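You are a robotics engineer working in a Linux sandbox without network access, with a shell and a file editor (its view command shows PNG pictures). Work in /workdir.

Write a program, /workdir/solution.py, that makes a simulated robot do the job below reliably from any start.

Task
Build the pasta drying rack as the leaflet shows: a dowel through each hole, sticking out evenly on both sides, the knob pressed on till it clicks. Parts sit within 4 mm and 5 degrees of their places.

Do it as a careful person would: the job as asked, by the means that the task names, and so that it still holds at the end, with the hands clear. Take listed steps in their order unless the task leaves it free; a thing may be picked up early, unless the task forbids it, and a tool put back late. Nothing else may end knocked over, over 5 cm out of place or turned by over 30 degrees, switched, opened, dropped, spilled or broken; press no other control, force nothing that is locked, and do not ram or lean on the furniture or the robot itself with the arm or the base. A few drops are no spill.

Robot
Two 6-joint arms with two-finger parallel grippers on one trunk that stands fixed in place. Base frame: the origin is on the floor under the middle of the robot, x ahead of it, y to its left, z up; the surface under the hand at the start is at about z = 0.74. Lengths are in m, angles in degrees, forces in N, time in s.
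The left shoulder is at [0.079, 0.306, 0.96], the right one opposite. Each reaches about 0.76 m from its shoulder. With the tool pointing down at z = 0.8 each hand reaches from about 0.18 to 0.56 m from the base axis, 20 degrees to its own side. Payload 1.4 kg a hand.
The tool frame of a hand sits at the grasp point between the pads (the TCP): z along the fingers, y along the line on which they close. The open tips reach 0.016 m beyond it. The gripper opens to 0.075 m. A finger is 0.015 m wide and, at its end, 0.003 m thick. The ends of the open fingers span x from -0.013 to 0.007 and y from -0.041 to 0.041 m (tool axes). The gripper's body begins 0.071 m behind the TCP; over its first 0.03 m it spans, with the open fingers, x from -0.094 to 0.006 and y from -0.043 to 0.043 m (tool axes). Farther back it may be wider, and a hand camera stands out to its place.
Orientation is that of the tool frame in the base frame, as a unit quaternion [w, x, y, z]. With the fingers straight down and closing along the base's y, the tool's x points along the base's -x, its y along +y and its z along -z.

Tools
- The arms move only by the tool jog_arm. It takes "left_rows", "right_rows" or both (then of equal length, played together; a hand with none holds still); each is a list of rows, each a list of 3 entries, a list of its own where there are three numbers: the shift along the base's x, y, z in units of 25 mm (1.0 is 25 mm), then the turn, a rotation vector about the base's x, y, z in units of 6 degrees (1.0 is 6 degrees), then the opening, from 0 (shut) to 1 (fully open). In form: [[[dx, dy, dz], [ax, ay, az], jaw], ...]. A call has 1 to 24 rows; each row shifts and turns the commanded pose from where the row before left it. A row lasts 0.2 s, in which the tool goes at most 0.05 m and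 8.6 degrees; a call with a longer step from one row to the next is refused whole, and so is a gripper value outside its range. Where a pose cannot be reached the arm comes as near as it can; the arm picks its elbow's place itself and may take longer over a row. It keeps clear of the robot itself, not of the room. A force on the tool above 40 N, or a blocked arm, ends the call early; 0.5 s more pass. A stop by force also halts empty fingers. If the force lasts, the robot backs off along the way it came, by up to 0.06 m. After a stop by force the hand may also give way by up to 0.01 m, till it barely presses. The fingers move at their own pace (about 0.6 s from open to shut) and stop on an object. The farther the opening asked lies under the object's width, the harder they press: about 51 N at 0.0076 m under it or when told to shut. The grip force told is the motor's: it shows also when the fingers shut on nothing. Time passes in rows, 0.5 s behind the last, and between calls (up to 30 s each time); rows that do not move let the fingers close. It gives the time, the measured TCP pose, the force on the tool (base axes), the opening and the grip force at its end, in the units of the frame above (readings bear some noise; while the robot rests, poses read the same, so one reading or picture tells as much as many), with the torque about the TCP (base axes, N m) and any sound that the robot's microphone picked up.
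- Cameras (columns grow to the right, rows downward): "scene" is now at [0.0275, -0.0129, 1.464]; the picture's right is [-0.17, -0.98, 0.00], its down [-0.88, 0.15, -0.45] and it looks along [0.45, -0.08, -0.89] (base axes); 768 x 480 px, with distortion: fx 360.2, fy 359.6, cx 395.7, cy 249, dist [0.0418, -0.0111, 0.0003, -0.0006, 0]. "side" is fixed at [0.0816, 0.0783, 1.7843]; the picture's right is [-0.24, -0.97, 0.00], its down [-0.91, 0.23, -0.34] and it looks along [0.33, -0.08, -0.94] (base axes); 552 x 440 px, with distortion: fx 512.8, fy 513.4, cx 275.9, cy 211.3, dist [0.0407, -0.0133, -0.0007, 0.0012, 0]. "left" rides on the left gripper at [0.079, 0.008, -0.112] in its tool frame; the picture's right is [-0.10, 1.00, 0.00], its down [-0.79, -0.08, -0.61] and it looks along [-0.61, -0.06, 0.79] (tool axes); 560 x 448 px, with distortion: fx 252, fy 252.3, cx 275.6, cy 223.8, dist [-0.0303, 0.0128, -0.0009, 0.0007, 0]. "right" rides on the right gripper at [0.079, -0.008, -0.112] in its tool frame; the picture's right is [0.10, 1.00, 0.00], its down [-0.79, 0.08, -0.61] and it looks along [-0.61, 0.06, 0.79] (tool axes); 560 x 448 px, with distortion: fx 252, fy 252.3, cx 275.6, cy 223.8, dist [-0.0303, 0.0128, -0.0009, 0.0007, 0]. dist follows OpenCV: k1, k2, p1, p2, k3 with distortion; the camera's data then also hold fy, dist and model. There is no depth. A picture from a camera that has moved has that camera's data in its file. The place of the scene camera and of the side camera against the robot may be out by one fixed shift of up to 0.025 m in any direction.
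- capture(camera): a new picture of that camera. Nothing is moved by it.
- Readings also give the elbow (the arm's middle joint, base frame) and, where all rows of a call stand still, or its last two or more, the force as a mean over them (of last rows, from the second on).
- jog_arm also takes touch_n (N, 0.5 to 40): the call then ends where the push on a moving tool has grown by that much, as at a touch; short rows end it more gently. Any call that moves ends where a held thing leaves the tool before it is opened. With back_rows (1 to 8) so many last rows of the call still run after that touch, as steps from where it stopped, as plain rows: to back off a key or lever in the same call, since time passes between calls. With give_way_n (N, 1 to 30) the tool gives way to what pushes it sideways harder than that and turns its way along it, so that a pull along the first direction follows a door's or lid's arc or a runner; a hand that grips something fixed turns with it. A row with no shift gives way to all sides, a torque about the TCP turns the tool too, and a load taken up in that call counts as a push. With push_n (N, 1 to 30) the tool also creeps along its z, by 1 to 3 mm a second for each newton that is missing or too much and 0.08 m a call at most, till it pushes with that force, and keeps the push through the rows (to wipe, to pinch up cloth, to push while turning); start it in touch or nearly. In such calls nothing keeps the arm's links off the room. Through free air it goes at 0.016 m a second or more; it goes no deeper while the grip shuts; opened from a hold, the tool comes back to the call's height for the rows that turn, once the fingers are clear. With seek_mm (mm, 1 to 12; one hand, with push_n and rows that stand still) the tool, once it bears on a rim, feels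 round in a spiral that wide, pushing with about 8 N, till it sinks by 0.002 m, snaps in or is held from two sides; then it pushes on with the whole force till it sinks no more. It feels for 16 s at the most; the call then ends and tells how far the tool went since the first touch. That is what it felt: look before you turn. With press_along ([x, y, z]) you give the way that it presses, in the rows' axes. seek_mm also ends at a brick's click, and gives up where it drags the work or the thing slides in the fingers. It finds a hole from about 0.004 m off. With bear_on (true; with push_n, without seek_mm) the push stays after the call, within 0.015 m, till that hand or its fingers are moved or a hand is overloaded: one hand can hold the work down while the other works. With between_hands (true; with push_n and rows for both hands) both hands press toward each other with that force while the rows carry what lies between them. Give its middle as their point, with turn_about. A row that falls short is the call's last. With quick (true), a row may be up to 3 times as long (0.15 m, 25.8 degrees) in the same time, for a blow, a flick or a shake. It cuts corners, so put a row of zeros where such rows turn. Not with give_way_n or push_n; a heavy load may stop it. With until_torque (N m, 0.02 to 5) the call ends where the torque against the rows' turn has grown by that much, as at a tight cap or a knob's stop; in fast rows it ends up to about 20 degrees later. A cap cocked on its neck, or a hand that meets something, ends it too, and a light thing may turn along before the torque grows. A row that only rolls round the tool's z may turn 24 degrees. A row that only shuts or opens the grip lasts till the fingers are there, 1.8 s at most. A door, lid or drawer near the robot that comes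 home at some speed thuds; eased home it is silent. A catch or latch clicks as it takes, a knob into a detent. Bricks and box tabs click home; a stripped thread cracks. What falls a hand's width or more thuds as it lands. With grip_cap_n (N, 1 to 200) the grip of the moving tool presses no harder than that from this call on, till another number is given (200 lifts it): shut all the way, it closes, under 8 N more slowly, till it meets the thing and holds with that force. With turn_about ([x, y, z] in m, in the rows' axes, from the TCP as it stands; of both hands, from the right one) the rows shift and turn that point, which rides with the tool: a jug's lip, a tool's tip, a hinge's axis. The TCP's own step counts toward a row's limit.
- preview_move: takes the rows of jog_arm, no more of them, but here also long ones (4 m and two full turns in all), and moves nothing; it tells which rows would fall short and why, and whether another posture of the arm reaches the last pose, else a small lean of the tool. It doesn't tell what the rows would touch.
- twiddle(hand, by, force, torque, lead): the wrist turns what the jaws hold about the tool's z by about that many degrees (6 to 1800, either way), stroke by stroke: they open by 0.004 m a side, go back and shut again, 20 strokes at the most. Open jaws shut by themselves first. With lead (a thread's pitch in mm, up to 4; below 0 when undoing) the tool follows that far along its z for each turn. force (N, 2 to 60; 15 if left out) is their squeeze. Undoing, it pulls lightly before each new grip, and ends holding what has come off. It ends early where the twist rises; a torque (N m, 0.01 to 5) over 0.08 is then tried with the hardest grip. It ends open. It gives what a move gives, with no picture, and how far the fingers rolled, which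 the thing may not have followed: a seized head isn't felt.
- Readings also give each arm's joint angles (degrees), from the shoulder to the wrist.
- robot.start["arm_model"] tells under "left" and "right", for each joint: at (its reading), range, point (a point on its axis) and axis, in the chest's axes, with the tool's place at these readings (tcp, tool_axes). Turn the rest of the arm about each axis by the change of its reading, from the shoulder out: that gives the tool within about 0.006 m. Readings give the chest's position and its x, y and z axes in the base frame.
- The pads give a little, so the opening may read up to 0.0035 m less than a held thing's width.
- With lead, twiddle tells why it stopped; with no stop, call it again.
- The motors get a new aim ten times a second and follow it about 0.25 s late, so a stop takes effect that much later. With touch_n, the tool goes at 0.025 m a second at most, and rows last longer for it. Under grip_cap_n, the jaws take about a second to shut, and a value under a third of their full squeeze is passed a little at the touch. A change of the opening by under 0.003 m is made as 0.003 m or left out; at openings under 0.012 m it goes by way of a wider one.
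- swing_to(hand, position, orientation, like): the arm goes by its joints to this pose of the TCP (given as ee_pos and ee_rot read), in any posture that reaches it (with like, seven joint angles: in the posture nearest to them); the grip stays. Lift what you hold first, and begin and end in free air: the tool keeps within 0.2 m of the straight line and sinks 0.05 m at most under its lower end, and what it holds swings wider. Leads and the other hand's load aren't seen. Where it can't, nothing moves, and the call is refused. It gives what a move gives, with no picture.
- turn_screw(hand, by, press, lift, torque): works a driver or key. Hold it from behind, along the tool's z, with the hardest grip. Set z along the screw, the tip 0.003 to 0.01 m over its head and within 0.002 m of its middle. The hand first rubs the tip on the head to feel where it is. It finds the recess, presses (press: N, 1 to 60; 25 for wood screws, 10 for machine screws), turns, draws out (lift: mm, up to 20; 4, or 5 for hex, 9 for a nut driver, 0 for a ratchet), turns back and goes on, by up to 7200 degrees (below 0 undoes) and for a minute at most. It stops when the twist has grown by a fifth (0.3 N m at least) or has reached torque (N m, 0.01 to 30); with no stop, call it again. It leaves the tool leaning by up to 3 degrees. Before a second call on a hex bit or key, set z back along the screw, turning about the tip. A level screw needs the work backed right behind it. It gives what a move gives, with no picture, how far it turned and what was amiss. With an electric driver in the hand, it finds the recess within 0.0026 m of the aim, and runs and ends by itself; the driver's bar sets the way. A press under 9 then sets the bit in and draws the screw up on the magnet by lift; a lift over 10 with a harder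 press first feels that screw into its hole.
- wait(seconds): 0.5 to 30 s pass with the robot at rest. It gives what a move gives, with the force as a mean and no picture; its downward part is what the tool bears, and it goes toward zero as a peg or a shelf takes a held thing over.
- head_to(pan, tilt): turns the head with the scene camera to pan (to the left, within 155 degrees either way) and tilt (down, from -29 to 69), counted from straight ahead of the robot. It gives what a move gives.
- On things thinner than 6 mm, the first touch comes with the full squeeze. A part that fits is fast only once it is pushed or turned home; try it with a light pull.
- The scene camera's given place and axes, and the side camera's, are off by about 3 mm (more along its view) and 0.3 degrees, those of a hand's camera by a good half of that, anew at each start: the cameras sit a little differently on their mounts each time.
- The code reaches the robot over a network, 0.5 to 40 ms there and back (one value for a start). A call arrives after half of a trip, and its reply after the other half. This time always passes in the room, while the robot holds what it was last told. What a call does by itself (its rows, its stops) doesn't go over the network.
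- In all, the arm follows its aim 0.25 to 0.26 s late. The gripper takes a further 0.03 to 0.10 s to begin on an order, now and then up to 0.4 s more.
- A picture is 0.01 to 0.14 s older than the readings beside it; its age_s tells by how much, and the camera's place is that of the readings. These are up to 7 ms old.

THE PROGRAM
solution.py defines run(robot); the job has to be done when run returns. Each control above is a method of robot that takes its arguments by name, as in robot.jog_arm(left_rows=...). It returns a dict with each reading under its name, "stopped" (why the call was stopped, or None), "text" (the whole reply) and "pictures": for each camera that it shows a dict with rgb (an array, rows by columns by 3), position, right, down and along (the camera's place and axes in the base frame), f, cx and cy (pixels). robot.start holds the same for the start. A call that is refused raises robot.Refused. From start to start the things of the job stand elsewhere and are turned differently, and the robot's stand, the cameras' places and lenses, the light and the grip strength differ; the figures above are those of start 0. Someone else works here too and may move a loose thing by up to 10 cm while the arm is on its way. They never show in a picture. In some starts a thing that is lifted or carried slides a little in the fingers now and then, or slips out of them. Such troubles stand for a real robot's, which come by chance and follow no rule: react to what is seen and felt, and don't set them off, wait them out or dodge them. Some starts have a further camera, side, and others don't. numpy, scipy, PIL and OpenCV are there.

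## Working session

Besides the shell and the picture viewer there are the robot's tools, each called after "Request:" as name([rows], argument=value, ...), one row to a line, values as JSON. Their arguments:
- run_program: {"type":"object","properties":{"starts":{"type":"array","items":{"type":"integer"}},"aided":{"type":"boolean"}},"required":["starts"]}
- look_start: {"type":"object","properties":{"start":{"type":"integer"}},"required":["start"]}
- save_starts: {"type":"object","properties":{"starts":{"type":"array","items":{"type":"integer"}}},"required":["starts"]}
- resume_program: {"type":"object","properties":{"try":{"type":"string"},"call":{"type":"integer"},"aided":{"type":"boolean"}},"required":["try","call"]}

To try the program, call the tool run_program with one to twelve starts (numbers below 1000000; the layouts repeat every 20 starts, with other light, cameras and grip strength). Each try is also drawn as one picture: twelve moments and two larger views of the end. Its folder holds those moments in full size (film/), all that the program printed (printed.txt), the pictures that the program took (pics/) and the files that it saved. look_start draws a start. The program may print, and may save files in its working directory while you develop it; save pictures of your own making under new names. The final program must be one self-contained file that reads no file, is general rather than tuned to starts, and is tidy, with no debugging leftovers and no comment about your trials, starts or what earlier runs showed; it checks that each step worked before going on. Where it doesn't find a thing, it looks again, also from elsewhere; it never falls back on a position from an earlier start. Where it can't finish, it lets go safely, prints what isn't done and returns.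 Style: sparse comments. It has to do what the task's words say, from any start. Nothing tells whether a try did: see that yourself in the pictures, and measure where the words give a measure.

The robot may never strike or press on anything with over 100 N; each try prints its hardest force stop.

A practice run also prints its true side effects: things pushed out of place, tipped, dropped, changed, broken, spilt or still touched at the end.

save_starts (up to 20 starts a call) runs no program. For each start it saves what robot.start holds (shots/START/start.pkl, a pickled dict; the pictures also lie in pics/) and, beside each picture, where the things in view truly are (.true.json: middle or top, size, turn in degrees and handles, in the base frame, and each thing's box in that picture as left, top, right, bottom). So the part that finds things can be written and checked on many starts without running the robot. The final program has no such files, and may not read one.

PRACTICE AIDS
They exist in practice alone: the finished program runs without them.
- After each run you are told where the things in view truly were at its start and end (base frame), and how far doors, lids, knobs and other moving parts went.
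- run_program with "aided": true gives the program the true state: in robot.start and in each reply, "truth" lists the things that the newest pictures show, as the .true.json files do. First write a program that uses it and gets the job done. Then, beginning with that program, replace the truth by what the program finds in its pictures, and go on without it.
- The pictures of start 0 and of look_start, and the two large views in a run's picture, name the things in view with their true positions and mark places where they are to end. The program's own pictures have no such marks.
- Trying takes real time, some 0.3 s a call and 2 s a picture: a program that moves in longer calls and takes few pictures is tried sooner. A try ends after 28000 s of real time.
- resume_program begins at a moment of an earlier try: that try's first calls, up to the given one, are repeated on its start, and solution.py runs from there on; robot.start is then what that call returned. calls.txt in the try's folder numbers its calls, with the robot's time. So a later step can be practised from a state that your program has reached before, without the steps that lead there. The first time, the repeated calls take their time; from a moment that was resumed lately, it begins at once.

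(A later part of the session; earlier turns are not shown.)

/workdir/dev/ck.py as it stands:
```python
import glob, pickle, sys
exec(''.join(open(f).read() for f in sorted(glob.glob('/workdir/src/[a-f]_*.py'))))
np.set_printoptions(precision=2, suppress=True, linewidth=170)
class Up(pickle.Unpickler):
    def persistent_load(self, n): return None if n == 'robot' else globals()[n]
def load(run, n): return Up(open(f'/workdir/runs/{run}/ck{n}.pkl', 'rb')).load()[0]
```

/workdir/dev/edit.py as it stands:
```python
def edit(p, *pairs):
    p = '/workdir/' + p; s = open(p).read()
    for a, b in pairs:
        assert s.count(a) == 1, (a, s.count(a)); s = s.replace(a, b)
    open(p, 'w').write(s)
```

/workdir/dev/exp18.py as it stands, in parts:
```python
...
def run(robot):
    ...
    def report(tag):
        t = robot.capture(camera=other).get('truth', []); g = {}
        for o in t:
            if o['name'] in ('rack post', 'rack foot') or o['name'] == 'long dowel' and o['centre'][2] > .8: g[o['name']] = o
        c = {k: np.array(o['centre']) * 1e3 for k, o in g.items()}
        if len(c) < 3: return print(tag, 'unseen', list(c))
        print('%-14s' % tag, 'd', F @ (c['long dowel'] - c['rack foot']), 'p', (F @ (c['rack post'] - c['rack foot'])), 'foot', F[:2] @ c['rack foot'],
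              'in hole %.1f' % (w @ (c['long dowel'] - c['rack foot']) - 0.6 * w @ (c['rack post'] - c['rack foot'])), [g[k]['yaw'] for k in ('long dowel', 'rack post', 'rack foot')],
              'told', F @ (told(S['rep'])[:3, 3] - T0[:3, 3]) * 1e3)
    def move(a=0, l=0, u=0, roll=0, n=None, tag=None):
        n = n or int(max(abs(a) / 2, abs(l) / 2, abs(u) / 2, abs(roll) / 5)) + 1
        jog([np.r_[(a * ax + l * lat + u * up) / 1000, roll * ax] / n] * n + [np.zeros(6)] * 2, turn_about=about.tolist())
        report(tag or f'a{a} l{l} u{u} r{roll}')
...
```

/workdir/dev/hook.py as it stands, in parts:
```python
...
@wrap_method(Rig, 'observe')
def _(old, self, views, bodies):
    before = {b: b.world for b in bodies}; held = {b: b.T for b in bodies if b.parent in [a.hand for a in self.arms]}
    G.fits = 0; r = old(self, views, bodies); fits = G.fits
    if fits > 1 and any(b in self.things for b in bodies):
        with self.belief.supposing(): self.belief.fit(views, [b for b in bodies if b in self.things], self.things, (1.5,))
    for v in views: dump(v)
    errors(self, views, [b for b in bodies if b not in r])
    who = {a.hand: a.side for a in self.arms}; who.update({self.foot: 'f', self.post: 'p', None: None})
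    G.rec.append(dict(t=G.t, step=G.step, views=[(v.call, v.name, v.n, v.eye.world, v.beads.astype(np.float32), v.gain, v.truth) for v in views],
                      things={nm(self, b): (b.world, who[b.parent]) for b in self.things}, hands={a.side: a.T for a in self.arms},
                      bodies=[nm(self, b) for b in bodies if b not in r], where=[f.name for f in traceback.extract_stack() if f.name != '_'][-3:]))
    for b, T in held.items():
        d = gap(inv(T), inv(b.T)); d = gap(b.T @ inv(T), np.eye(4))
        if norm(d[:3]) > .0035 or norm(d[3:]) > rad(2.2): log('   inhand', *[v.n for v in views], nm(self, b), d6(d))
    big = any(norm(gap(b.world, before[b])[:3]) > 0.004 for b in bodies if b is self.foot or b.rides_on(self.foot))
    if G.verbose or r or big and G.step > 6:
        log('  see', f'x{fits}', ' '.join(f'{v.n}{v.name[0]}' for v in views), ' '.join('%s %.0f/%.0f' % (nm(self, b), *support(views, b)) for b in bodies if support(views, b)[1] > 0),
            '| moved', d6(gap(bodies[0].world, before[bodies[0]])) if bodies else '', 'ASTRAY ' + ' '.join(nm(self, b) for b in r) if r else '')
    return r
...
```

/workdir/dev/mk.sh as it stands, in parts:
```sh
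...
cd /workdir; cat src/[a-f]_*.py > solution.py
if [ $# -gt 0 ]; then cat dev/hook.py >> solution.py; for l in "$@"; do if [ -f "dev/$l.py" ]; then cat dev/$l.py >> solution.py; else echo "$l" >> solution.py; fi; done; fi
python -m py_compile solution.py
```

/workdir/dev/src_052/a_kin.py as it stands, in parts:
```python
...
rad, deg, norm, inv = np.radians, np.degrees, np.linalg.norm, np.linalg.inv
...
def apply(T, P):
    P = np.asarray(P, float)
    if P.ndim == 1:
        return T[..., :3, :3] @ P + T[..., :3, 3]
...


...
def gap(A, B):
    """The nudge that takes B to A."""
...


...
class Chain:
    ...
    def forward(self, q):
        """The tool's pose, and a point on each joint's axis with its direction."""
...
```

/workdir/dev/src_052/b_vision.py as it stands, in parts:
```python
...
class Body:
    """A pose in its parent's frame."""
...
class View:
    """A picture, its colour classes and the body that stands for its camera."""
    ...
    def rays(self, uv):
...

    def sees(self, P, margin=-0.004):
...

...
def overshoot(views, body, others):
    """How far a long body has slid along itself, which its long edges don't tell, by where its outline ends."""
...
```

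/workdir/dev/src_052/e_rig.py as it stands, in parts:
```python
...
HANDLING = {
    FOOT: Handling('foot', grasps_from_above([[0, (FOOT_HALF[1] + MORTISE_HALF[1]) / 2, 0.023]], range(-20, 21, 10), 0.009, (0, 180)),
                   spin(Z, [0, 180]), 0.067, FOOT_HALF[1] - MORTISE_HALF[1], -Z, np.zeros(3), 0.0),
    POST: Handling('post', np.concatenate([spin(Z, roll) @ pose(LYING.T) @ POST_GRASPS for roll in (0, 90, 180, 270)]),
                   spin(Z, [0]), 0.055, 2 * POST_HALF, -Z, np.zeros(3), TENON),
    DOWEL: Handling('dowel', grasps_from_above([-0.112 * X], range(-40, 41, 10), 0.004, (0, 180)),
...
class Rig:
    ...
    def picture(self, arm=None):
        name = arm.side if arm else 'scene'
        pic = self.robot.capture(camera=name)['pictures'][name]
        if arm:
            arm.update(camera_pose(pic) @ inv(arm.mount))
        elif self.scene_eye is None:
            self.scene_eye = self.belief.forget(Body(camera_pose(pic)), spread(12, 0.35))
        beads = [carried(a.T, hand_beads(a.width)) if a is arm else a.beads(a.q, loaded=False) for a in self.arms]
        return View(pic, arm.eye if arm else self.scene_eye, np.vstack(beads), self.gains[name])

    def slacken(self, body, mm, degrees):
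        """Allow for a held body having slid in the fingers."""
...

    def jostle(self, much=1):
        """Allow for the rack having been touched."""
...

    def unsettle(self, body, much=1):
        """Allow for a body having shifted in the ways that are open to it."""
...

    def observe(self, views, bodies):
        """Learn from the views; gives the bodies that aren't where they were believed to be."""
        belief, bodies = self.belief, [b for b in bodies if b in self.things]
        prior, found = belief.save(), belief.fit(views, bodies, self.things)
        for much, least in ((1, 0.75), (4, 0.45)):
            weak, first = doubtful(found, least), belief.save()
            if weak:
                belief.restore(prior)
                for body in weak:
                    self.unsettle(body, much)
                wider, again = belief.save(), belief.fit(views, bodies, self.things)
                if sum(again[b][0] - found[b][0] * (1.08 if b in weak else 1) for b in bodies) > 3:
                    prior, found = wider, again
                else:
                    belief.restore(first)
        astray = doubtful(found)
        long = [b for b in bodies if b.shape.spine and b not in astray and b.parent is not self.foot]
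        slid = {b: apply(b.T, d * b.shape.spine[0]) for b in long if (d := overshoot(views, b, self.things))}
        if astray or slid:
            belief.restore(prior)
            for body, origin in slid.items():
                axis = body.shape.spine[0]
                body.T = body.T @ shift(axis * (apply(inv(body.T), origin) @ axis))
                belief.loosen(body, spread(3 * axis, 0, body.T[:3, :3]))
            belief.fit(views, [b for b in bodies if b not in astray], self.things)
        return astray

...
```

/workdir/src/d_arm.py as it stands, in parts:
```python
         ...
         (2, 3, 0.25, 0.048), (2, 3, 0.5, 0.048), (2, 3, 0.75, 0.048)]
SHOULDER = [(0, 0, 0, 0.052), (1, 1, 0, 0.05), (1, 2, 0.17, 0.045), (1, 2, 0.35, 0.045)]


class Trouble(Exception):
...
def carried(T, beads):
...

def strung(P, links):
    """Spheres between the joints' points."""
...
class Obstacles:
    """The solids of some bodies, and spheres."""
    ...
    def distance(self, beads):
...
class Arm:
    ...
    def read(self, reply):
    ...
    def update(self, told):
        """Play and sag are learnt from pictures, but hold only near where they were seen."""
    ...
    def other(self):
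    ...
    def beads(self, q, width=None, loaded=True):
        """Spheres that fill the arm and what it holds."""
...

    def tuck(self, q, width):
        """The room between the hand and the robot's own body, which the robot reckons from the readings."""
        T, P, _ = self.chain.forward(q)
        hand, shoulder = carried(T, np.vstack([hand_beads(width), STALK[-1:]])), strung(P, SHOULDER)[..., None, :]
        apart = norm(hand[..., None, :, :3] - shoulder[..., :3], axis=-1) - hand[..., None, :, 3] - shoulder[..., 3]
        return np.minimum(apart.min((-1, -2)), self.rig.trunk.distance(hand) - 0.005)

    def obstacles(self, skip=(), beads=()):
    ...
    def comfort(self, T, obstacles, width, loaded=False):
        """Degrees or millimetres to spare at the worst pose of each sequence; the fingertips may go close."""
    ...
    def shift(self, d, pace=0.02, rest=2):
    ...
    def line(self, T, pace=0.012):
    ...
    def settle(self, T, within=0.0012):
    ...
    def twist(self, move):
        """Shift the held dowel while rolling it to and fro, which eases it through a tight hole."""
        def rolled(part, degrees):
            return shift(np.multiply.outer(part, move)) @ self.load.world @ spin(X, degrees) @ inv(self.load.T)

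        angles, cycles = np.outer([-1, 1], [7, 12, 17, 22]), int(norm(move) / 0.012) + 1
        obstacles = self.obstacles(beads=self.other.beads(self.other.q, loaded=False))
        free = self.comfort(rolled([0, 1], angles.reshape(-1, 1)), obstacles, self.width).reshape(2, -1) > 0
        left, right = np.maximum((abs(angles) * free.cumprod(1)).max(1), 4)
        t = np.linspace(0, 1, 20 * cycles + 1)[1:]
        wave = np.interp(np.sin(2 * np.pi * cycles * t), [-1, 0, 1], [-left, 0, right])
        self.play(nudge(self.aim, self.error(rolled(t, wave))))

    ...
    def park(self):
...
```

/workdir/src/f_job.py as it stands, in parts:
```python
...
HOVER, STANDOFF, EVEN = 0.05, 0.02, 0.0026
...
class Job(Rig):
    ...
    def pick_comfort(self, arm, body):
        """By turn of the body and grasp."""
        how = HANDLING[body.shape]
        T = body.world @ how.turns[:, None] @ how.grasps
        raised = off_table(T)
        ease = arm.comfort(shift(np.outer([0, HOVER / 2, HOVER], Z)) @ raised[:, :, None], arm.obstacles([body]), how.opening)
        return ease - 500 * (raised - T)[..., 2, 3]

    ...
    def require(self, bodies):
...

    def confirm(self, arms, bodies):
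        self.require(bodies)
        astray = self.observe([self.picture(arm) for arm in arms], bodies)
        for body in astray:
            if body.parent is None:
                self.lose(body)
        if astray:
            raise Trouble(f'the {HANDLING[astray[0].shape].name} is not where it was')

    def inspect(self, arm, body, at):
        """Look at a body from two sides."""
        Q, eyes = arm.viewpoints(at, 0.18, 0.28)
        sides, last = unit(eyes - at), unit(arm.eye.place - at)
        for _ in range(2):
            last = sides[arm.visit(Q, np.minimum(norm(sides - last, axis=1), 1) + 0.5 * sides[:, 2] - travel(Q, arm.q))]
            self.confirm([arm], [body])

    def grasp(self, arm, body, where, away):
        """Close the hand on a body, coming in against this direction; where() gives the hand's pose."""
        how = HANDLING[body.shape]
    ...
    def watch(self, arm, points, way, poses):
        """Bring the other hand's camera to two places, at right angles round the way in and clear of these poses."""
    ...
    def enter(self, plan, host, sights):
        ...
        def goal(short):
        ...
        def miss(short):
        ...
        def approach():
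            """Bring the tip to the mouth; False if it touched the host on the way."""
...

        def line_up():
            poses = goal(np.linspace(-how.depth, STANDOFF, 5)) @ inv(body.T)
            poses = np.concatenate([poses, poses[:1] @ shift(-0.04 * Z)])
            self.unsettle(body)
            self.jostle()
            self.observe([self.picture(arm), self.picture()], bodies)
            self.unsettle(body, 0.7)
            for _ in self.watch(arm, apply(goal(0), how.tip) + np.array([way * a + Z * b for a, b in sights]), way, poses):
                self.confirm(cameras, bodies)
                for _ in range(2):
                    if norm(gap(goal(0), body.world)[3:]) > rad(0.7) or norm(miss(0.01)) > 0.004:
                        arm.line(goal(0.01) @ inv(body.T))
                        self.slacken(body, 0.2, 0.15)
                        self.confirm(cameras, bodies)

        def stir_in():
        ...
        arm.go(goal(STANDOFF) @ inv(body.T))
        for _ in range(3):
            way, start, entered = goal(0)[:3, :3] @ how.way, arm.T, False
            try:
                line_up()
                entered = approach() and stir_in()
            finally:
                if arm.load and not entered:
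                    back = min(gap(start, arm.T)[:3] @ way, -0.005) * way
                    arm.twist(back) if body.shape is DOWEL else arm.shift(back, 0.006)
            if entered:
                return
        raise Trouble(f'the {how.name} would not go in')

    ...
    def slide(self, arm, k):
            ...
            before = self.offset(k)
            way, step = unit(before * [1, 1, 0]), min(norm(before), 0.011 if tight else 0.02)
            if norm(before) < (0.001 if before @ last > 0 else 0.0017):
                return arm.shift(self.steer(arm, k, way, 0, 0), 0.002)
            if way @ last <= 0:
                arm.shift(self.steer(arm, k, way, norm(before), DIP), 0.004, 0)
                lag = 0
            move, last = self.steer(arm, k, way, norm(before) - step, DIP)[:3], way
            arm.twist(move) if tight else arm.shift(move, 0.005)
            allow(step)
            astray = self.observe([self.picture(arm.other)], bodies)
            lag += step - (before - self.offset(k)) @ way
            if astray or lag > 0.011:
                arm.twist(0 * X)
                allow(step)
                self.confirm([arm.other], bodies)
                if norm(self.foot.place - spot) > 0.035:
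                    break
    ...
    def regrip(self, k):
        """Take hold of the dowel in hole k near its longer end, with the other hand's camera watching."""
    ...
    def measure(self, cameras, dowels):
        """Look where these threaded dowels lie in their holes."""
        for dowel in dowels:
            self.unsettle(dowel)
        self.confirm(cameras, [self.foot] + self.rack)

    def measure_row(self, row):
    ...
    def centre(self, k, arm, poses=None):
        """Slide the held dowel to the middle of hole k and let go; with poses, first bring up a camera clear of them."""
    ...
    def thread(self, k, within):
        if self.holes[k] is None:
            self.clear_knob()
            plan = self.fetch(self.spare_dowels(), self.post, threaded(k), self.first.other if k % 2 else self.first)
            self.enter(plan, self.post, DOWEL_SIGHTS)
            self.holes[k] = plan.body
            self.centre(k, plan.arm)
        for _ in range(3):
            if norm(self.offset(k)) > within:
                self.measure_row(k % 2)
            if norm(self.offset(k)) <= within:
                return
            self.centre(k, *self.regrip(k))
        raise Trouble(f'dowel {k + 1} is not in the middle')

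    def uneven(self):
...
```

Request:
resume_program(try="054_start22", call=603, aided=true)

```text
start 22: the program ran to its end; ended at 846 s after 68 calls; force stops 0; side effects: rack post is still touched; rack dowel is still touched; picture: runs/055_start22/film.png
truly, at the start (base frame, m): rack foot middle [0.26, -0.149, 0.755], turned -175.0 degrees; rack post middle [0.327, -0.03, 0.754], turned -91.0 degrees; long dowel middle [0.297, 0.177, 0.757], turned -2.0 degrees; long dowel middle [0.295, 0.137, 0.757], turned -2.0 degrees; long dowel middle [0.287, -0.33, 0.757], turned -5.0 degrees; long dowel middle [0.284, -0.37, 0.757], turned -5.0 degrees; long dowel middle [0.293, 0.097, 0.757], turned -2.0 degrees; long dowel middle [0.292, 0.058, 0.757], turned -2.0 degrees; long dowel middle [0.281, -0.41, 0.757], turned -5.0 degrees; long dowel middle [0.278, -0.449, 0.757], turned -5.0 degrees; red knob middle [0.396, -0.23, 0.756], turned 64.0 degrees; dowel rest middle [0.294, 0.118, 0.748], turned -92.0 degrees; dowel rest middle [0.283, -0.389, 0.748], turned -95.0 degrees; long peppermint stick middle [0.415, 0.246, 0.758], turned -90.0 degrees; leaflet middle [0.585, -0.16, 0.873], turned -91.0 degrees; short peppermint stick middle [0.27, 0.362, 0.769], turned -90.0 degrees
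truly, at the end (base frame, m): rack foot middle [0.283, -0.159, 0.755], turned 131.0 degrees; rack post middle [0.281, -0.158, 0.889], turned 131.0 degrees; long dowel middle [0.296, 0.177, 0.757], turned -2.0 degrees; long dowel middle [0.29, -0.149, 0.952], turned 42.0 degrees; long dowel middle [0.282, -0.159, 0.832], turned -50.0 degrees; long dowel middle [0.283, -0.16, 0.88], turned -49.0 degrees; long dowel middle [0.29, -0.15, 0.904], turned 42.0 degrees; long dowel middle [0.286, -0.154, 0.856], turned 42.0 degrees; long dowel middle [0.282, -0.159, 0.928], turned -49.0 degrees; long dowel middle [0.324, -0.208, 0.978], turned -49.0 degrees; red knob middle [0.438, -0.147, 0.756], turned 80.0 degrees; leaflet middle [0.585, -0.16, 0.873], turned -91.0 degrees; dowel rest middle [0.282, -0.396, 0.748], turned -96.0 degrees; dowel rest middle [0.294, 0.117, 0.748], turned -92.0 degrees; long peppermint stick middle [0.415, 0.246, 0.758], turned -90.0 degrees
 l0 u0 r-15  d [-63.8   1.5 221. ] p [  2.1   0.8 134. ] foot [-312.6 -102.9] in hole -67.3 [-47.0, 132.0, 132.0] told [-6.2  9.5 -5.8]
a10 l0 u0 r0   d [-58.8   1.  223. ] p [  4.9   0.9 135. ] foot [-312.6 -102.9] in hole -67.0 [-48.0, 132.0, 132.0] told [ 0.9 10.9 -3.6]
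a-10 l0 u0 r0  d [-63.    0.8 221. ] p [  2.8   1.5 134. ] foot [-312.6 -102.9] in hole -67.6 [-47.0, 132.0, 132.0] told [-5.2  9.7 -5.9]
a0 l0 u0 r45   d [-61.1   4.4 222. ] p [  3.4   2.3 135. ] foot [-312.6 -102.9] in hole -66.8 [-47.0, 131.0, 132.0] told [-5.7  8.5 -9.5]
a10 l0 u0 r0   d [-56.7   1.8 223. ] p [  6.3   1.  134. ] foot [-312.6 -102.9] in hole -67.3 [-48.0, 132.0, 132.0] told [-0.5  7.2 -4.8]
a-10 l0 u0 r0  d [-60.9   1.6 222. ] p [  3.5   0.9 134. ] foot [-311.9 -102.1] in hole -66.8 [-47.0, 131.0, 132.0] told [-6.2  8.  -9. ]
a0 l0 u0 r15   d [-61.   3. 222.] p [  3.4   2.3 135. ] foot [-311.9 -102.1] in hole -66.7 [-48.0, 131.0, 132.0] told [ -5.4   7.5 -11.6]
a10 l0 u0 r0   d [-58.8   1.  223. ] p [  5.   -0.5 134. ] foot [-311.9 -102.1] in hole -67.1 [-48.0, 132.0, 132.0] told [-1.5  6.5 -7.3]
a-10 l0 u0 r0  d [-60.9   1.6 222. ] p [  3.5   0.9 135. ] foot [-311.9 -102.1] in hole -66.8 [-48.0, 131.0, 131.0] told [ -5.9   7.6 -11.4]
a0 l0 u0 r15   d [-61.   3. 222.] p [  3.5   0.9 135. ] foot [-311.9 -102.1] in hole -66.8 [-48.0, 131.0, 131.0] told [ -4.6   8.8 -14.2]
a10 l0 u0 r0   d [-58.9   2.4 224. ] p [  4.2   0.2 135. ] foot [-311.9 -102.1] in hole -65.9 [-48.0, 131.0, 131.0] told [-1.5  7.1 -9.5]
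a-10 l0 u0 r0  d [-61.   3. 222.] p [  3.5   0.9 134. ] foot [-311.9 -102.1] in hole -66.8 [-48.0, 131.0, 131.0] told [ -5.9   9.3 -12.9]
a0 l0 u0 r15   d [-61.1   4.4 222. ] p [  3.4   2.3 135. ] foot [-311.9 -102.1] in hole -66.8 [-48.0, 131.0, 131.0] told [ -4.2   9.9 -16.3]
a10 l0 u0 r0   d [-58.2   4.5 224. ] p [  4.9   2.3 135. ] foot [-311.9 -102.1] in hole -66.3 [-48.0, 131.0, 132.0] told [ -0.7   9.3 -12. ]
a-10 l0 u0 r0  d [-60.4   5.1 223. ] p [  3.4   2.3 135. ] foot [-311.9 -102.1] in hole -66.1 [-48.0, 131.0, 132.0] told [ -4.9  12.  -14.6]
a0 l0 u0 r15   d [-62.4   2.9 223. ] p [  2.8   0.1 134. ] foot [-311.9 -102.1] in hole -67.1 [-49.0, 131.0, 132.0] told [ -4.8  10.5 -16.8]
a10 l0 u0 r0   d [-61.   3. 223.] p [  3.5   0.9 134. ] foot [-308.4 -101.3] in hole -66.8 [-48.0, 131.0, 131.0] told [  1.5  11.2 -15.1]
a-10 l0 u0 r0  d [-63.8   2.9 223. ] p [  2.1   0.8 134. ] foot [-308.4 -101.3] in hole -67.3 [-49.0, 131.0, 131.0] told [ -4.4  12.3 -15.2]
```

```bash
cd /workdir; cut -c1-150 runs/055_start22/printed.txt | head -24
```

```text
start          d [-57.7  -6.8 224. ] p [  5.8  -4.  135. ] foot [-312.6 -102.9] in hole -67.5 [-48.0, 132.0, 132.0] told [0. 0. 0.]
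a-10 l0 u0 r0  d [-61.3  -6.2 223. ] p [  2.9  -2.7 135. ] foot [-312.6 -102.9] in hole -66.2 [-47.0, 132.0, 132.0] told [-6.1 -0.2 -4. ]
a0 l3 u0 r0    d [-60.7  -4.1 223. ] p [  3.6  -2.  135. ] foot [-312.6 -102.9] in hole -66.7 [-47.0, 132.0, 132.0] told [-5.9  1.5 -4.5]
a0 l3 u0 r0    d [-60.8  -1.2 223. ] p [  3.6  -0.6 134. ] foot [-312.6 -102.9] in hole -66.8 [-47.0, 132.0, 132.0] told [-6.4  4.5 -4.4]
a10 l0 u0 r0   d [-57.3  -1.8 224. ] p [  5.7  -1.2 135. ] foot [-312.6 -102.9] in hole -66.8 [-48.0, 132.0, 132.0] told [0.1 5.3 0.1]
a-10 l0 u0 r0  d [-60.8  -1.2 222. ] p [  3.6  -0.6 134. ] foot [-312.6 -102.9] in hole -66.8 [-47.0, 132.0, 132.0] told [-5.9  6.  -4.8]
a0 l0 u2 r0    d [-60.9   0.2 223. ] p [  3.5   0.9 134. ] foot [-312.6 -102.9] in hole -66.7 [-47.0, 132.0, 132.0] told [-6.6  6.  -4. ]
a10 l0 u0 r0   d [-57.3  -0.4 224. ] p [  5.7   0.2 134. ] foot [-312.6 -102.9] in hole -66.8 [-48.0, 132.0, 132.0] told [ 0.   5.9 -0.1]
a-10 l0 u0 r0  d [-60.9   0.2 223. ] p [  3.5   0.9 134. ] foot [-312.6 -102.9] in hole -66.7 [-47.0, 132.0, 132.0] told [-6.1  6.8 -3.6]
a0 l0 u-4 r0   d [-60.9   0.2 222. ] p [  2.8   0.1 134. ] foot [-312.6 -102.9] in hole -65.6 [-47.0, 132.0, 132.0] told [-6.4  6.2 -6.5]
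a10 l0 u0 r0   d [-58.7  -0.5 224. ] p [  5.   -0.5 135. ] foot [-312.6 -102.9] in hole -67.0 [-48.0, 132.0, 132.0] told [-1.1  6.5 -2.8]
a-10 l0 u0 r0  d [-60.9   0.2 222. ] p [  4.2   0.2 134. ] foot [-312.6 -102.9] in hole -68.0 [-47.0, 132.0, 132.0] told [-5.8  6.1 -7.2]
a0 l0 u2 r0    d [-60.2   0.9 222. ] p [  3.5   0.9 134. ] foot [-312.6 -102.9] in hole -66.0 [-47.0, 132.0, 132.0] told [-5.2  6.  -7.3]
a0 l0 u0 r-15  d [-61.6   0.8 222. ] p [  2.8   1.5 134. ] foot [-312.6 -102.9] in hole -66.2 [-46.0, 132.0, 132.0] told [-5.6  8.1 -6.1]
a10 l0 u0 r0   d [-58.8   1.  223. ] p [  4.2   0.2 135. ] foot [-312.6 -102.9] in hole -65.9 [-48.0, 132.0, 132.0] told [-0.8  9.2 -3. ]
a-10 l0 u0 r0  d [-61.7   2.3 222. ] p [  3.4   2.3 134. ] foot [-312.6 -102.9] in hole -67.4 [-47.0, 132.0, 132.0] told [-5.5  8.5 -6.1]
a0 l0 u0 r-15  d [-63.8   1.5 221. ] p [  2.1   0.8 134. ] foot [-312.6 -102.9] in hole -67.3 [-47.0, 132.0, 132.0] told [-6.2  9.5 -5.8]
a10 l0 u0 r0   d [-58.8   1.  223. ] p [  4.9   0.9 135. ] foot [-312.6 -102.9] in hole -67.0 [-48.0, 132.0, 132.0] told [ 0.9 10.9 -3.6]
a-10 l0 u0 r0  d [-63.    0.8 221. ] p [  2.8   1.5 134. ] foot [-312.6 -102.9] in hole -67.6 [-47.0, 132.0, 132.0] told [-5.2  9.7 -5.9]
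a0 l0 u0 r45   d [-61.1   4.4 222. ] p [  3.4   2.3 135. ] foot [-312.6 -102.9] in hole -66.8 [-47.0, 131.0, 132.0] told [-5.7  8.5 -9.5]
a10 l0 u0 r0   d [-56.7   1.8 223. ] p [  6.3   1.  134. ] foot [-312.6 -102.9] in hole -67.3 [-48.0, 132.0, 132.0] told [-0.5  7.2 -4.8]
a-10 l0 u0 r0  d [-60.9   1.6 222. ] p [  3.5   0.9 134. ] foot [-311.9 -102.1] in hole -66.8 [-47.0, 131.0, 132.0] told [-6.2  8.  -9. ]
a0 l0 u0 r15   d [-61.   3. 222.] p [  3.4   2.3 135. ] foot [-311.9 -102.1] in hole -66.7 [-48.0, 131.0, 132.0] told [ -5.4   7.5 -11.6]
a10 l0 u0 r0   d [-58.8   1.  223. ] p [  5.   -0.5 134. ] foot [-311.9 -102.1] in hole -67.1 [-48.0, 132.0, 132.0] told [-1.5  6.5 -7.3]
```

View /workdir/runs/055_start22/film.png

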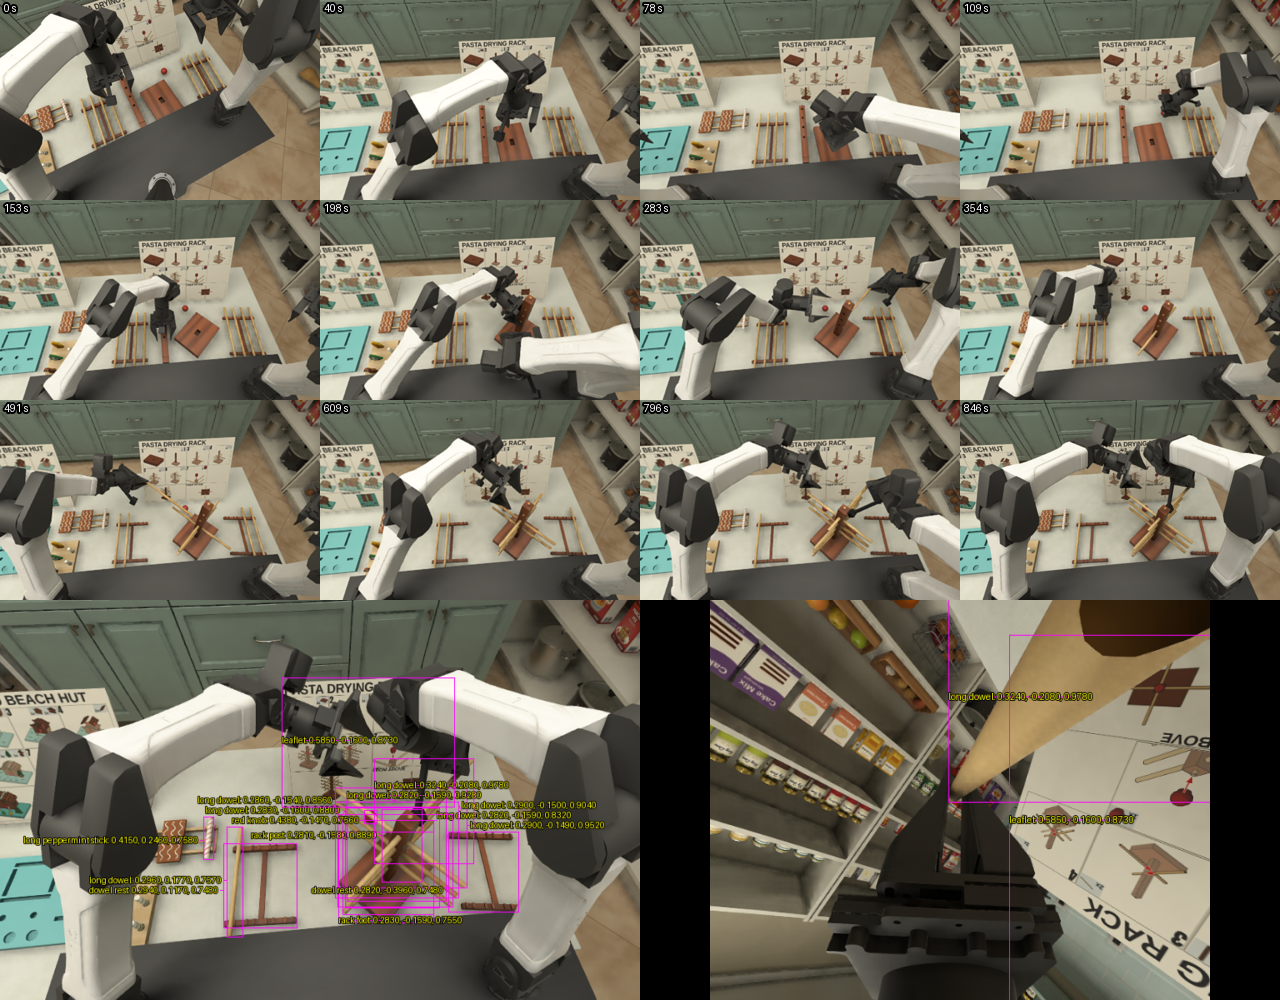

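```bash
cd /workdir; cat > /tmp/s.py <<'E'
RUN, PIC = '054_start22', 220
def script(move, S, jog, report):
    move(a=-10); S['pivot'](dip=1.5, at=0.067); move(a=10); move(a=10); move(a=10); S['pivot'](dip=1.0, at=0.067); move(a=10); move(a=10)
    S['jaw'] = 0.3; move(); move()
E
cat src/a_kin.py dev/exp18.py /tmp/s.py | sed "s/o\['centre'\]\[2\] > .8: g/o['centre'][2] > .965: g/; s/- 0.6 \* w/- 1.67 * w/" > solution.py; python -m py_compile solution.py
```

```text
(no output)
```

Request:
resume_program(try="054_start22", call=603, aided=true)

```text
start 22: the program ran to its end; ended at 799 s after 22 calls; force stops 0; side effects: rack post is still touched; rack dowel is still touched; picture: runs/056_start22/film.png
truly, at the start (base frame, m): rack foot middle [0.26, -0.149, 0.755], turned -175.0 degrees; rack post middle [0.327, -0.03, 0.754], turned -91.0 degrees; long dowel middle [0.297, 0.177, 0.757], turned -2.0 degrees; long dowel middle [0.295, 0.137, 0.757], turned -2.0 degrees; long dowel middle [0.287, -0.33, 0.757], turned -5.0 degrees; long dowel middle [0.284, -0.37, 0.757], turned -5.0 degrees; long dowel middle [0.293, 0.097, 0.757], turned -2.0 degrees; long dowel middle [0.292, 0.058, 0.757], turned -2.0 degrees; long dowel middle [0.281, -0.41, 0.757], turned -5.0 degrees; long dowel middle [0.278, -0.449, 0.757], turned -5.0 degrees; red knob middle [0.396, -0.23, 0.756], turned 64.0 degrees; dowel rest middle [0.294, 0.118, 0.748], turned -92.0 degrees; dowel rest middle [0.283, -0.389, 0.748], turned -95.0 degrees; long peppermint stick middle [0.415, 0.246, 0.758], turned -90.0 degrees; leaflet middle [0.585, -0.16, 0.873], turned -91.0 degrees; short peppermint stick middle [0.27, 0.362, 0.769], turned -90.0 degrees
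truly, at the end (base frame, m): rack foot middle [0.27, -0.138, 0.76], turned 127.0 degrees; rack post middle [0.264, -0.127, 0.894], turned 127.0 degrees; long dowel middle [0.296, 0.177, 0.757], turned -2.0 degrees; long dowel middle [0.274, -0.112, 0.956], turned 37.0 degrees; long dowel middle [0.267, -0.132, 0.837], turned -53.0 degrees; long dowel middle [0.266, -0.129, 0.885], turned -53.0 degrees; long dowel middle [0.273, -0.118, 0.908], turned 38.0 degrees; long dowel middle [0.271, -0.126, 0.861], turned 38.0 degrees; long dowel middle [0.263, -0.124, 0.933], turned -52.0 degrees; long dowel middle [0.3, -0.173, 0.984], turned -54.0 degrees; red knob middle [0.438, -0.147, 0.756], turned 80.0 degrees; leaflet middle [0.585, -0.16, 0.873], turned -91.0 degrees; dowel rest middle [0.282, -0.396, 0.748], turned -96.0 degrees; dowel rest middle [0.294, 0.117, 0.748], turned -92.0 degrees; long peppermint stick middle [0.415, 0.246, 0.758], turned -90.0 degrees
start          d [-57.7  -6.8 224. ] p [  5.8  -4.  135. ] foot [-312.6 -102.9] in hole -67.5 [-48.0, 132.0, 132.0] told [0. 0. 0.]
a-10 l0 u0 r0  d [-61.3  -6.2 223. ] p [  3.7  -3.4 135. ] foot [-312.6 -102.9] in hole -67.5 [-47.0, 132.0, 132.0] told [-5.  -1.1 -4.9]
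dip1.5 yaw0    d [-60.6  -5.5 224. ] p [  3.7  -3.4 135. ] foot [-312.6 -102.9] in hole -66.8 [-47.0, 132.0, 132.0] told [-4.3 -1.1 -1.2]
a10 l0 u0 r0   d [-56.3  -6.7 225. ] p [  6.6  -4.7 134. ] foot [-312.6 -102.9] in hole -67.3 [-48.0, 132.0, 132.0] told [ 1.7 -1.   4.6]
a10 l0 u0 r0   d [-53.5  -6.6 226. ] p [  8.   -4.6 134. ] foot [-307.5 -104.8] in hole -66.8 [-48.0, 132.0, 132.0] told [ 9.9 -2.3  6.8]
a10 l0 u0 r0   d [-49.9  -7.1 226. ] p [ 10.8  -4.5 134. ] foot [-301.8 -105.9] in hole -68.0 [-48.0, 131.0, 131.0] told [19.4 -2.2  7.7]
dip1.0 yaw0    d [-49.3  -6.4 226. ] p [ 10.8  -4.5 135. ] foot [-301.8 -105.9] in hole -67.3 [-48.0, 131.0, 131.0] told [19.9 -2.4  8.9]
a10 l0 u0 r0   d [-46.4  -6.3 227. ] p [ 12.2  -4.4 135. ] foot [-296.1 -108.5] in hole -66.9 [-49.0, 131.0, 131.0] told [29.2 -3.3 11.9]
a10 l0 u0 r0   d [-43.6  -6.2 227. ] p [ 13.6  -4.4 134. ] foot [-289.7 -109. ] in hole -66.4 [-49.0, 130.0, 130.0] told [38.8 -3.3 12.8]
a0 l0 u0 r0    d [-43.9  -0.5 225. ] p [ 13.6  -2.9 134. ] foot [-286.9 -107.4] in hole -66.5 [-52.0, 129.0, 129.0] told [40.2  1.5  2.8]
a0 l0 u0 r0    d [-46.1   1.5 224. ] p [ 12.2  -3.  134. ] foot [-284.1 -105.9] in hole -66.4 [-54.0, 127.0, 127.0] told [40.3  2.5  1. ]
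```

```bash
cd /workdir; python - <<'E'
exec(open('/workdir/dev/ck.py').read())
rec = pickle.load(open('/workdir/runs/054_start22/rec.pkl','rb'))
for r in rec:
    n = r['views'][0][2]
    if n in (192, 196, 200, 205, 206, 213, 216, 217, 218, 220, 224):
        H, D, P = r['hands']['right'], r['things']['d6'][0], r['things']['p'][0]
        Dh = inv(H) @ D
        ob = Obstacles([Body(P, None, POST)])
        print(n, 'dowel axis in hand', Dh[:3, 0], 'tilt %.0f' % deg(np.arctan2(Dh[2, 0], abs(Dh[0, 0]))), 'camera to post mm %.0f' % (1e3 * ob.distance(carried(H, STALK))))
E
```

```text
192 dowel axis in hand [ 0.98 -0.   -0.17] tilt -10 camera to post mm 242
196 dowel axis in hand [ 0.99 -0.01 -0.14] tilt -8 camera to post mm 129
200 dowel axis in hand [ 0.93  0.   -0.36] tilt -21 camera to post mm 99
205 dowel axis in hand [ 0.69  0.04 -0.72] tilt -46 camera to post mm 65
206 dowel axis in hand [ 0.67 -0.01 -0.74] tilt -48 camera to post mm 90
213 dowel axis in hand [ 0.67  0.   -0.74] tilt -48 camera to post mm 61
216 dowel axis in hand [ 0.67  0.   -0.74] tilt -48 camera to post mm 10
217 dowel axis in hand [ 0.67  0.   -0.74] tilt -48 camera to post mm -5
218 dowel axis in hand [ 0.67  0.   -0.74] tilt -48 camera to post mm -6
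220 dowel axis in hand [ 0.67  0.01 -0.74] tilt -48 camera to post mm -11
224 dowel axis in hand [ 0.67  0.02 -0.74] tilt -48 camera to post mm -10
```

```bash
cd /workdir; python - <<'E'
exec(open('dev/edit.py').read())
s = open('src/d_arm.py').read()
s = s.replace("self.other.beads(self.other.q, loaded=False)", "self.other.bulk()")
open('src/d_arm.py', 'w').write(s)
edit('src/d_arm.py',
("""SHOULDER = [(0, 0, 0, 0.052), (1, 1, 0, 0.05), (1, 2, 0.17, 0.045), (1, 2, 0.35, 0.045)]
""","""SHOULDER = [(0, 0, 0, 0.052), (1, 1, 0, 0.05), (1, 2, 0.17, 0.045), (1, 2, 0.35, 0.045)]
UPPER_ARM = [(1, 2, s, 0.055) for s in np.arange(0, 1, 0.125)]
"""),
("""    def tuck(self, q, width):
""","""    def bulk(self):
        \"\"\"Spheres round the whole arm as it stands, without its load.\"\"\"
        P = self.chain.forward(self.q + self.flange.offsets)[1]
        return np.vstack([self.beads(self.q, loaded=False), strung(P, UPPER_ARM)])

    def tuck(self, q, width):
"""))
edit('src/e_rig.py',
("a.beads(a.q, loaded=False) for a in self.arms]", "a.bulk() for a in self.arms]"),
("""    def observe(self, views, bodies):
        \"\"\"Learn from the views; gives the bodies that aren't where they were believed to be.\"\"\"
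""","""    def observe(self, views, bodies, sliding=()):
        \"\"\"Learn from the views; gives the bodies that aren't where believed. The sliding ones may have moved lengthwise.\"\"\"
"""),
("b not in astray and b.parent is not self.foot]", "b not in astray and (b.parent is None or b in sliding)]"))
edit('src/f_job.py',
("""    def confirm(self, arms, bodies):
        self.require(bodies)
        astray = self.observe([self.picture(arm) for arm in arms], bodies)
""","""    def confirm(self, arms, bodies, sliding=()):
        self.require(bodies)
        astray = self.observe([self.picture(arm) for arm in arms], bodies, sliding)
        astray = [b for b in astray if b in sliding or b.shape is not DOWEL or b.parent is not self.post]
"""),
("""        how = HANDLING[body.shape]
        arm.other.park()
        if self.belief.doubt""","""        how, bodies = HANDLING[body.shape], [body] if body.parent is None else [self.foot] + self.rack
        arm.other.park()
        if self.belief.doubt"""),
("""        self.confirm([arm], [body])
        arm.settle(shift(0.6 * HOVER * away) @ where(), 0.002)
        self.confirm([arm], [body])
""","""        self.confirm([arm], bodies)
        arm.settle(shift(0.6 * HOVER * away) @ where(), 0.002)
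        self.confirm([arm], bodies)
"""),
("""        def line_up():
            poses = goal(np.linspace(-how.depth, STANDOFF, 5)) @ inv(body.T)
            poses = np.concatenate([poses, poses[:1] @ shift(-0.04 * Z)])
            self.unsettle(body)
            self.jostle()
            self.observe([self.picture(arm), self.picture()], bodies)
            self.unsettle(body, 0.7)
            for _ in self.watch(arm, apply(goal(0), how.tip) + np.array([way * a + Z * b for a, b in sights]), way, poses):
                self.confirm(cameras, bodies)
                for _ in range(2):
                    if norm(gap(goal(0), body.world)[3:]) > rad(0.7) or norm(miss(0.01)) > 0.004:
                        arm.line(goal(0.01) @ inv(body.T))
                        self.slacken(body, 0.2, 0.15)
                        self.confirm(cameras, bodies)
""","""        def stroke():
            poses = goal(np.linspace(-how.depth, STANDOFF, 5)) @ inv(body.T)
            return np.concatenate([poses, poses[:1] @ shift(-0.04 * Z)])

        def line_up():
            \"\"\"Set the body straight before the mouth; False if it turned in the fingers meanwhile.\"\"\"
            self.unsettle(body)
            self.jostle()
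            self.observe([self.picture(arm), self.picture()], bodies, [body])
            self.unsettle(body, 0.7)
            for _ in self.watch(arm, apply(goal(0), how.tip) + np.array([way * a + Z * b for a, b in sights]), way, stroke()):
                self.confirm(cameras, bodies, [body])
                for _ in range(2):
                    if arm.comfort(stroke(), arm.obstacles(), how.opening) < -4:
                        raise Trouble(f'the {how.name} sits askew in the {arm.side} hand')
                    if norm(gap(goal(0), body.world)[3:]) > rad(0.7) or norm(miss(0.01)) > 0.004:
                        held = body.T
                        arm.line(goal(0.01) @ inv(held))
                        self.slacken(body, 0.2, 0.15)
                        self.confirm(cameras, bodies, [body])
                        if norm(gap(body.T, held)[3:]) > rad(3):
                            return False
            return True
"""),
("""                line_up()
                entered = approach() and stir_in()
""","""                entered = line_up() and approach() and stir_in()
"""),
("""                    back = min(gap(start, arm.T)[:3] @ way, -0.005) * way
                    arm.twist(back) if body.shape is DOWEL else arm.shift(back, 0.006)
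""","""                    retreat = arm.twist if body.shape is DOWEL else arm.shift
                    retreat(min(gap(start, arm.T)[:3] @ way, -0.005) * way)
"""),
("""            arm.twist(move) if tight else arm.shift(move, 0.005)
""","""            if tight:
                arm.twist(move)
            else:
                arm.shift(move, 0.005)
"""),
("""        self.confirm(cameras, [self.foot] + self.rack)
""","""        self.confirm(cameras, [self.foot] + self.rack, dowels)
"""),
("""            self.centre(k, *self.regrip(k))
""","""            self.centre(k, *self.regrip(k))
            within = max(within, EVEN)
"""))
s = open('dev/hook.py').read()
s = s.replace("def _(old, self, views, bodies):\n    before", "def _(old, self, views, bodies, *more):\n    before").replace("r = old(self, views, bodies); fits", "r = old(self, views, bodies, *more); fits")
s = s.replace("if f.name != '_'][-3:]))", "if f.name not in ('_', '<lambda>')][-2:]))")
open('dev/hook.py', 'w').write(s)
E
cat dev/sh.py; ls runs/054_start22/pics | sed -n '380,392p'; grep -n "def load_view\|def view" -A8 dev/*.py | head -40
```

```text
import sys,glob,cv2,numpy as np
exec(open('/workdir/dev/util.py').read())
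d=glob.glob(f'/workdir/runs/{sys.argv[1]}*')[0]; sc=float(sys.argv[2]); cols=int(sys.argv[3])
fs=[f for n in sys.argv[4:] for f in sorted(glob.glob(f'{d}/o{int(n):02d}_*')+glob.glob(f'{d}/o{int(n):03d}_*'))]
fs=list(dict.fromkeys(fs))
sheet([cv2.resize(cv2.imread(f)[...,::-1],None,fx=sc,fy=sc,interpolation=cv2.INTER_AREA) for f in fs],cols,'/workdir/v/a.png',[f.split('/')[-1] for f in fs])
285_scene.png
288_right.json
288_right.png
290_right.json
290_right.png
292_right.json
292_right.png
295_right.json
295_right.png
297_right.json
297_right.png
301_right.json
301_right.png
dev/exp11.py:13:    def view(v):
dev/exp11.py-14-        Q,E=b.viewpoints(pts); b.go(Q[np.argmax(-2*norm(E-m,axis=1)+3*unit(E-m)@v-.3*travel(Q,b.q))]); e,chi=state('v'); print(w.n-1,'view',unit(b.eye.place-m)@lf,e,round(chi))
dev/exp11.py-15-    def tip_to(p,rest=2):
dev/exp11.py-16-        a.shift(lf@(np.array(p)-tip_error(w,k,sg,d)[:3])*1e-3,pace=.004,rest=rest)
dev/exp11.py-17-    def stir(r,per,x1):
dev/exp11.py-18-        A=a.aim; n=22; t=np.arange(1,n+1); rr=r*np.minimum(t/4,1)*np.minimum((n-t)/3,1)
dev/exp11.py-19-        P=np.c_[x1*t/n,rr*np.cos(t*2*np.pi/per),rr*np.sin(t*2*np.pi/per)]*1e-3
dev/exp11.py-20-        a.play([shift(lf@p)@A for p in P],rest=1)
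dev/exp11.py-21-    rng=np.random.default_rng(1)
--
dev/exp12.py:18:    def view(v):
dev/exp12.py-19-        Q,E=b.viewpoints(pts); b.go(Q[np.argmax(-2*norm(E-m,axis=1)+3*unit(E-m)@v-.3*travel(Q,b.q))]); e,chi=state('v'); print(w.n-1,'view',unit(b.eye.place-m)@lf,e,round(chi))
dev/exp12.py-20-    for attempt in range(3):
dev/exp12.py-21-        view(unit(side-.1*u+.1*Z)); view(unit(.5*side-.5*u+Z))
dev/exp12.py-22-        a.line(target(-.005))
dev/exp12.py-23-        for i in range(4):
dev/exp12.py-24-            a.shift(lf@(np.array([-2.5,0,0])-tip_error(w,k,sg,d)[:3])*1e-3,pace=.004)
dev/exp12.py-25-            if i==1: state('mid')
dev/exp12.py-26-            if i and norm(tip_error(w,k,sg,d)[1:3])<.8: break
--
dev/exp13.py:25:    def view(v):
dev/exp13.py-26-        Q,E=b.viewpoints(pts,near=.14)
dev/exp13.py-27-        for i in np.argsort(2*norm(E-m,axis=1)-3*unit(E-m)@v+.3*travel(Q,b.q))[:8]:
dev/exp13.py-28-            try: b.go(Q[i]); break
dev/exp13.py-29-            except Trouble as e: print(e)
dev/exp13.py-30-        print(unit(b.eye.place-m),norm(b.eye.place-m)); look(rig,w,[b,a],[k,w.post],'v'); print(d6(gap(k.world,top(.016))))
dev/exp13.py-31-    view(unit(np.array([-1,.5,0.]))); view(unit(np.array([0,1,0.])))
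dev/exp13.py-32-    for i in range(4):
dev/exp13.py-33-        a.shift(top(.029)[:3,3]-k.place,pace=.004); look(rig,w,[b,a],[k,w.post],'servo'); print(d6(gap(k.world,top(.016))))
--
dev/exp14.py:6:    def view(v):
dev/exp14.py-7-        Q,E=b.viewpoints(pts,near=.14); print(len(Q))
dev/exp14.py-8-        for i in np.argsort(2*norm(E-m,axis=1)-3*unit(E-m)@v+.3*travel(Q,b.q))[:8]:
dev/exp14.py-9-            try: b.go(Q[i]); break
dev/exp14.py-10-            except Trouble as e: print(e)
dev/exp14.py-11-        print(unit(b.eye.place-m),norm(b.eye.place-m)); look(rig,w,[b,a],[k,w.post],'v'); print(err())
dev/exp14.py-12-    view(unit(np.array([-.4,1,-0.1])))
dev/exp14.py-13-    for i in range(4):
dev/exp14.py-14-        a.shift(top(.028)[:3,3]-k.place,pace=.004); look(rig,w,[b,a],[k,w.post],'servo'); print(err())
--
```

```bash
cd /workdir; cat > /tmp/o.py <<'E'
exec(open('/workdir/dev/ck.py').read())
import json
job = load('054_start22', 13)
rec = pickle.load(open('/workdir/runs/054_start22/rec.pkl','rb'))
ims = []
for n in (148, 192):
    r = [r for r in rec if r['views'][0][2] == n][0]; call, name, _, eye, beads, gain, truth = r['views'][1]
    f = glob.glob(f'/workdir/runs/054_start22/pics/*{call}_scene.json')[0]; pic = json.load(open(f)); pic['rgb'] = cv2.imread(f[:-4] + 'png')[..., ::-1]
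    B = []
    for a in job.arms:
        a.update(r['hands'][a.side]); a.flange.q = a.flange.q - a.flange.offsets; B.append(a.bulk())
    v = View(pic, Body(eye), np.vstack(B), gain); im = pic['rgb'].copy()
    uv = np.stack(np.meshgrid(np.arange(0, 768, 3), np.arange(0, 480, 3)), -1).reshape(-1, 2)
    hid = ~v.sees(eye[:3, 3] + v.rays(uv) * 0.9, 0.003)
    im[uv[hid, 1], uv[hid, 0]] = (255, 0, 0); ims.append(im)
    things = {k: Body(T, None, {'f': FOOT, 'p': POST, 'k': KNOB, 'd': DOWEL}[k[0]]) for k, (T, p) in r['things'].items()}
    held = [k for k, (T, p) in r['things'].items() if p == 'right'][0]
    things[held].T = things[held].T @ shift(X * (0.026 if n == 148 else 0.037)); print(overshoot([v], things[held], list(things.values())))
cv2.imwrite('/workdir/v/a.png', np.hstack(ims)[..., ::-1])
E
python /tmp/o.py
```

```text
Traceback (most recent call last):
  File "/tmp/o.py", line 8, in <module>
    f = glob.glob(f'/workdir/runs/054_start22/pics/*{call}_scene.json')[0]; pic = json.load(open(f)); pic['rgb'] = cv2.imread(f[:-4] + 'png')[..., ::-1]
        ~~~~~~~~~~~~~~~~~~~~~~~~~~~~~~~~~~~~~~~~~~~~~~~~~~~~~~~~~~~~~~~^^^
IndexError: list index out of range
```

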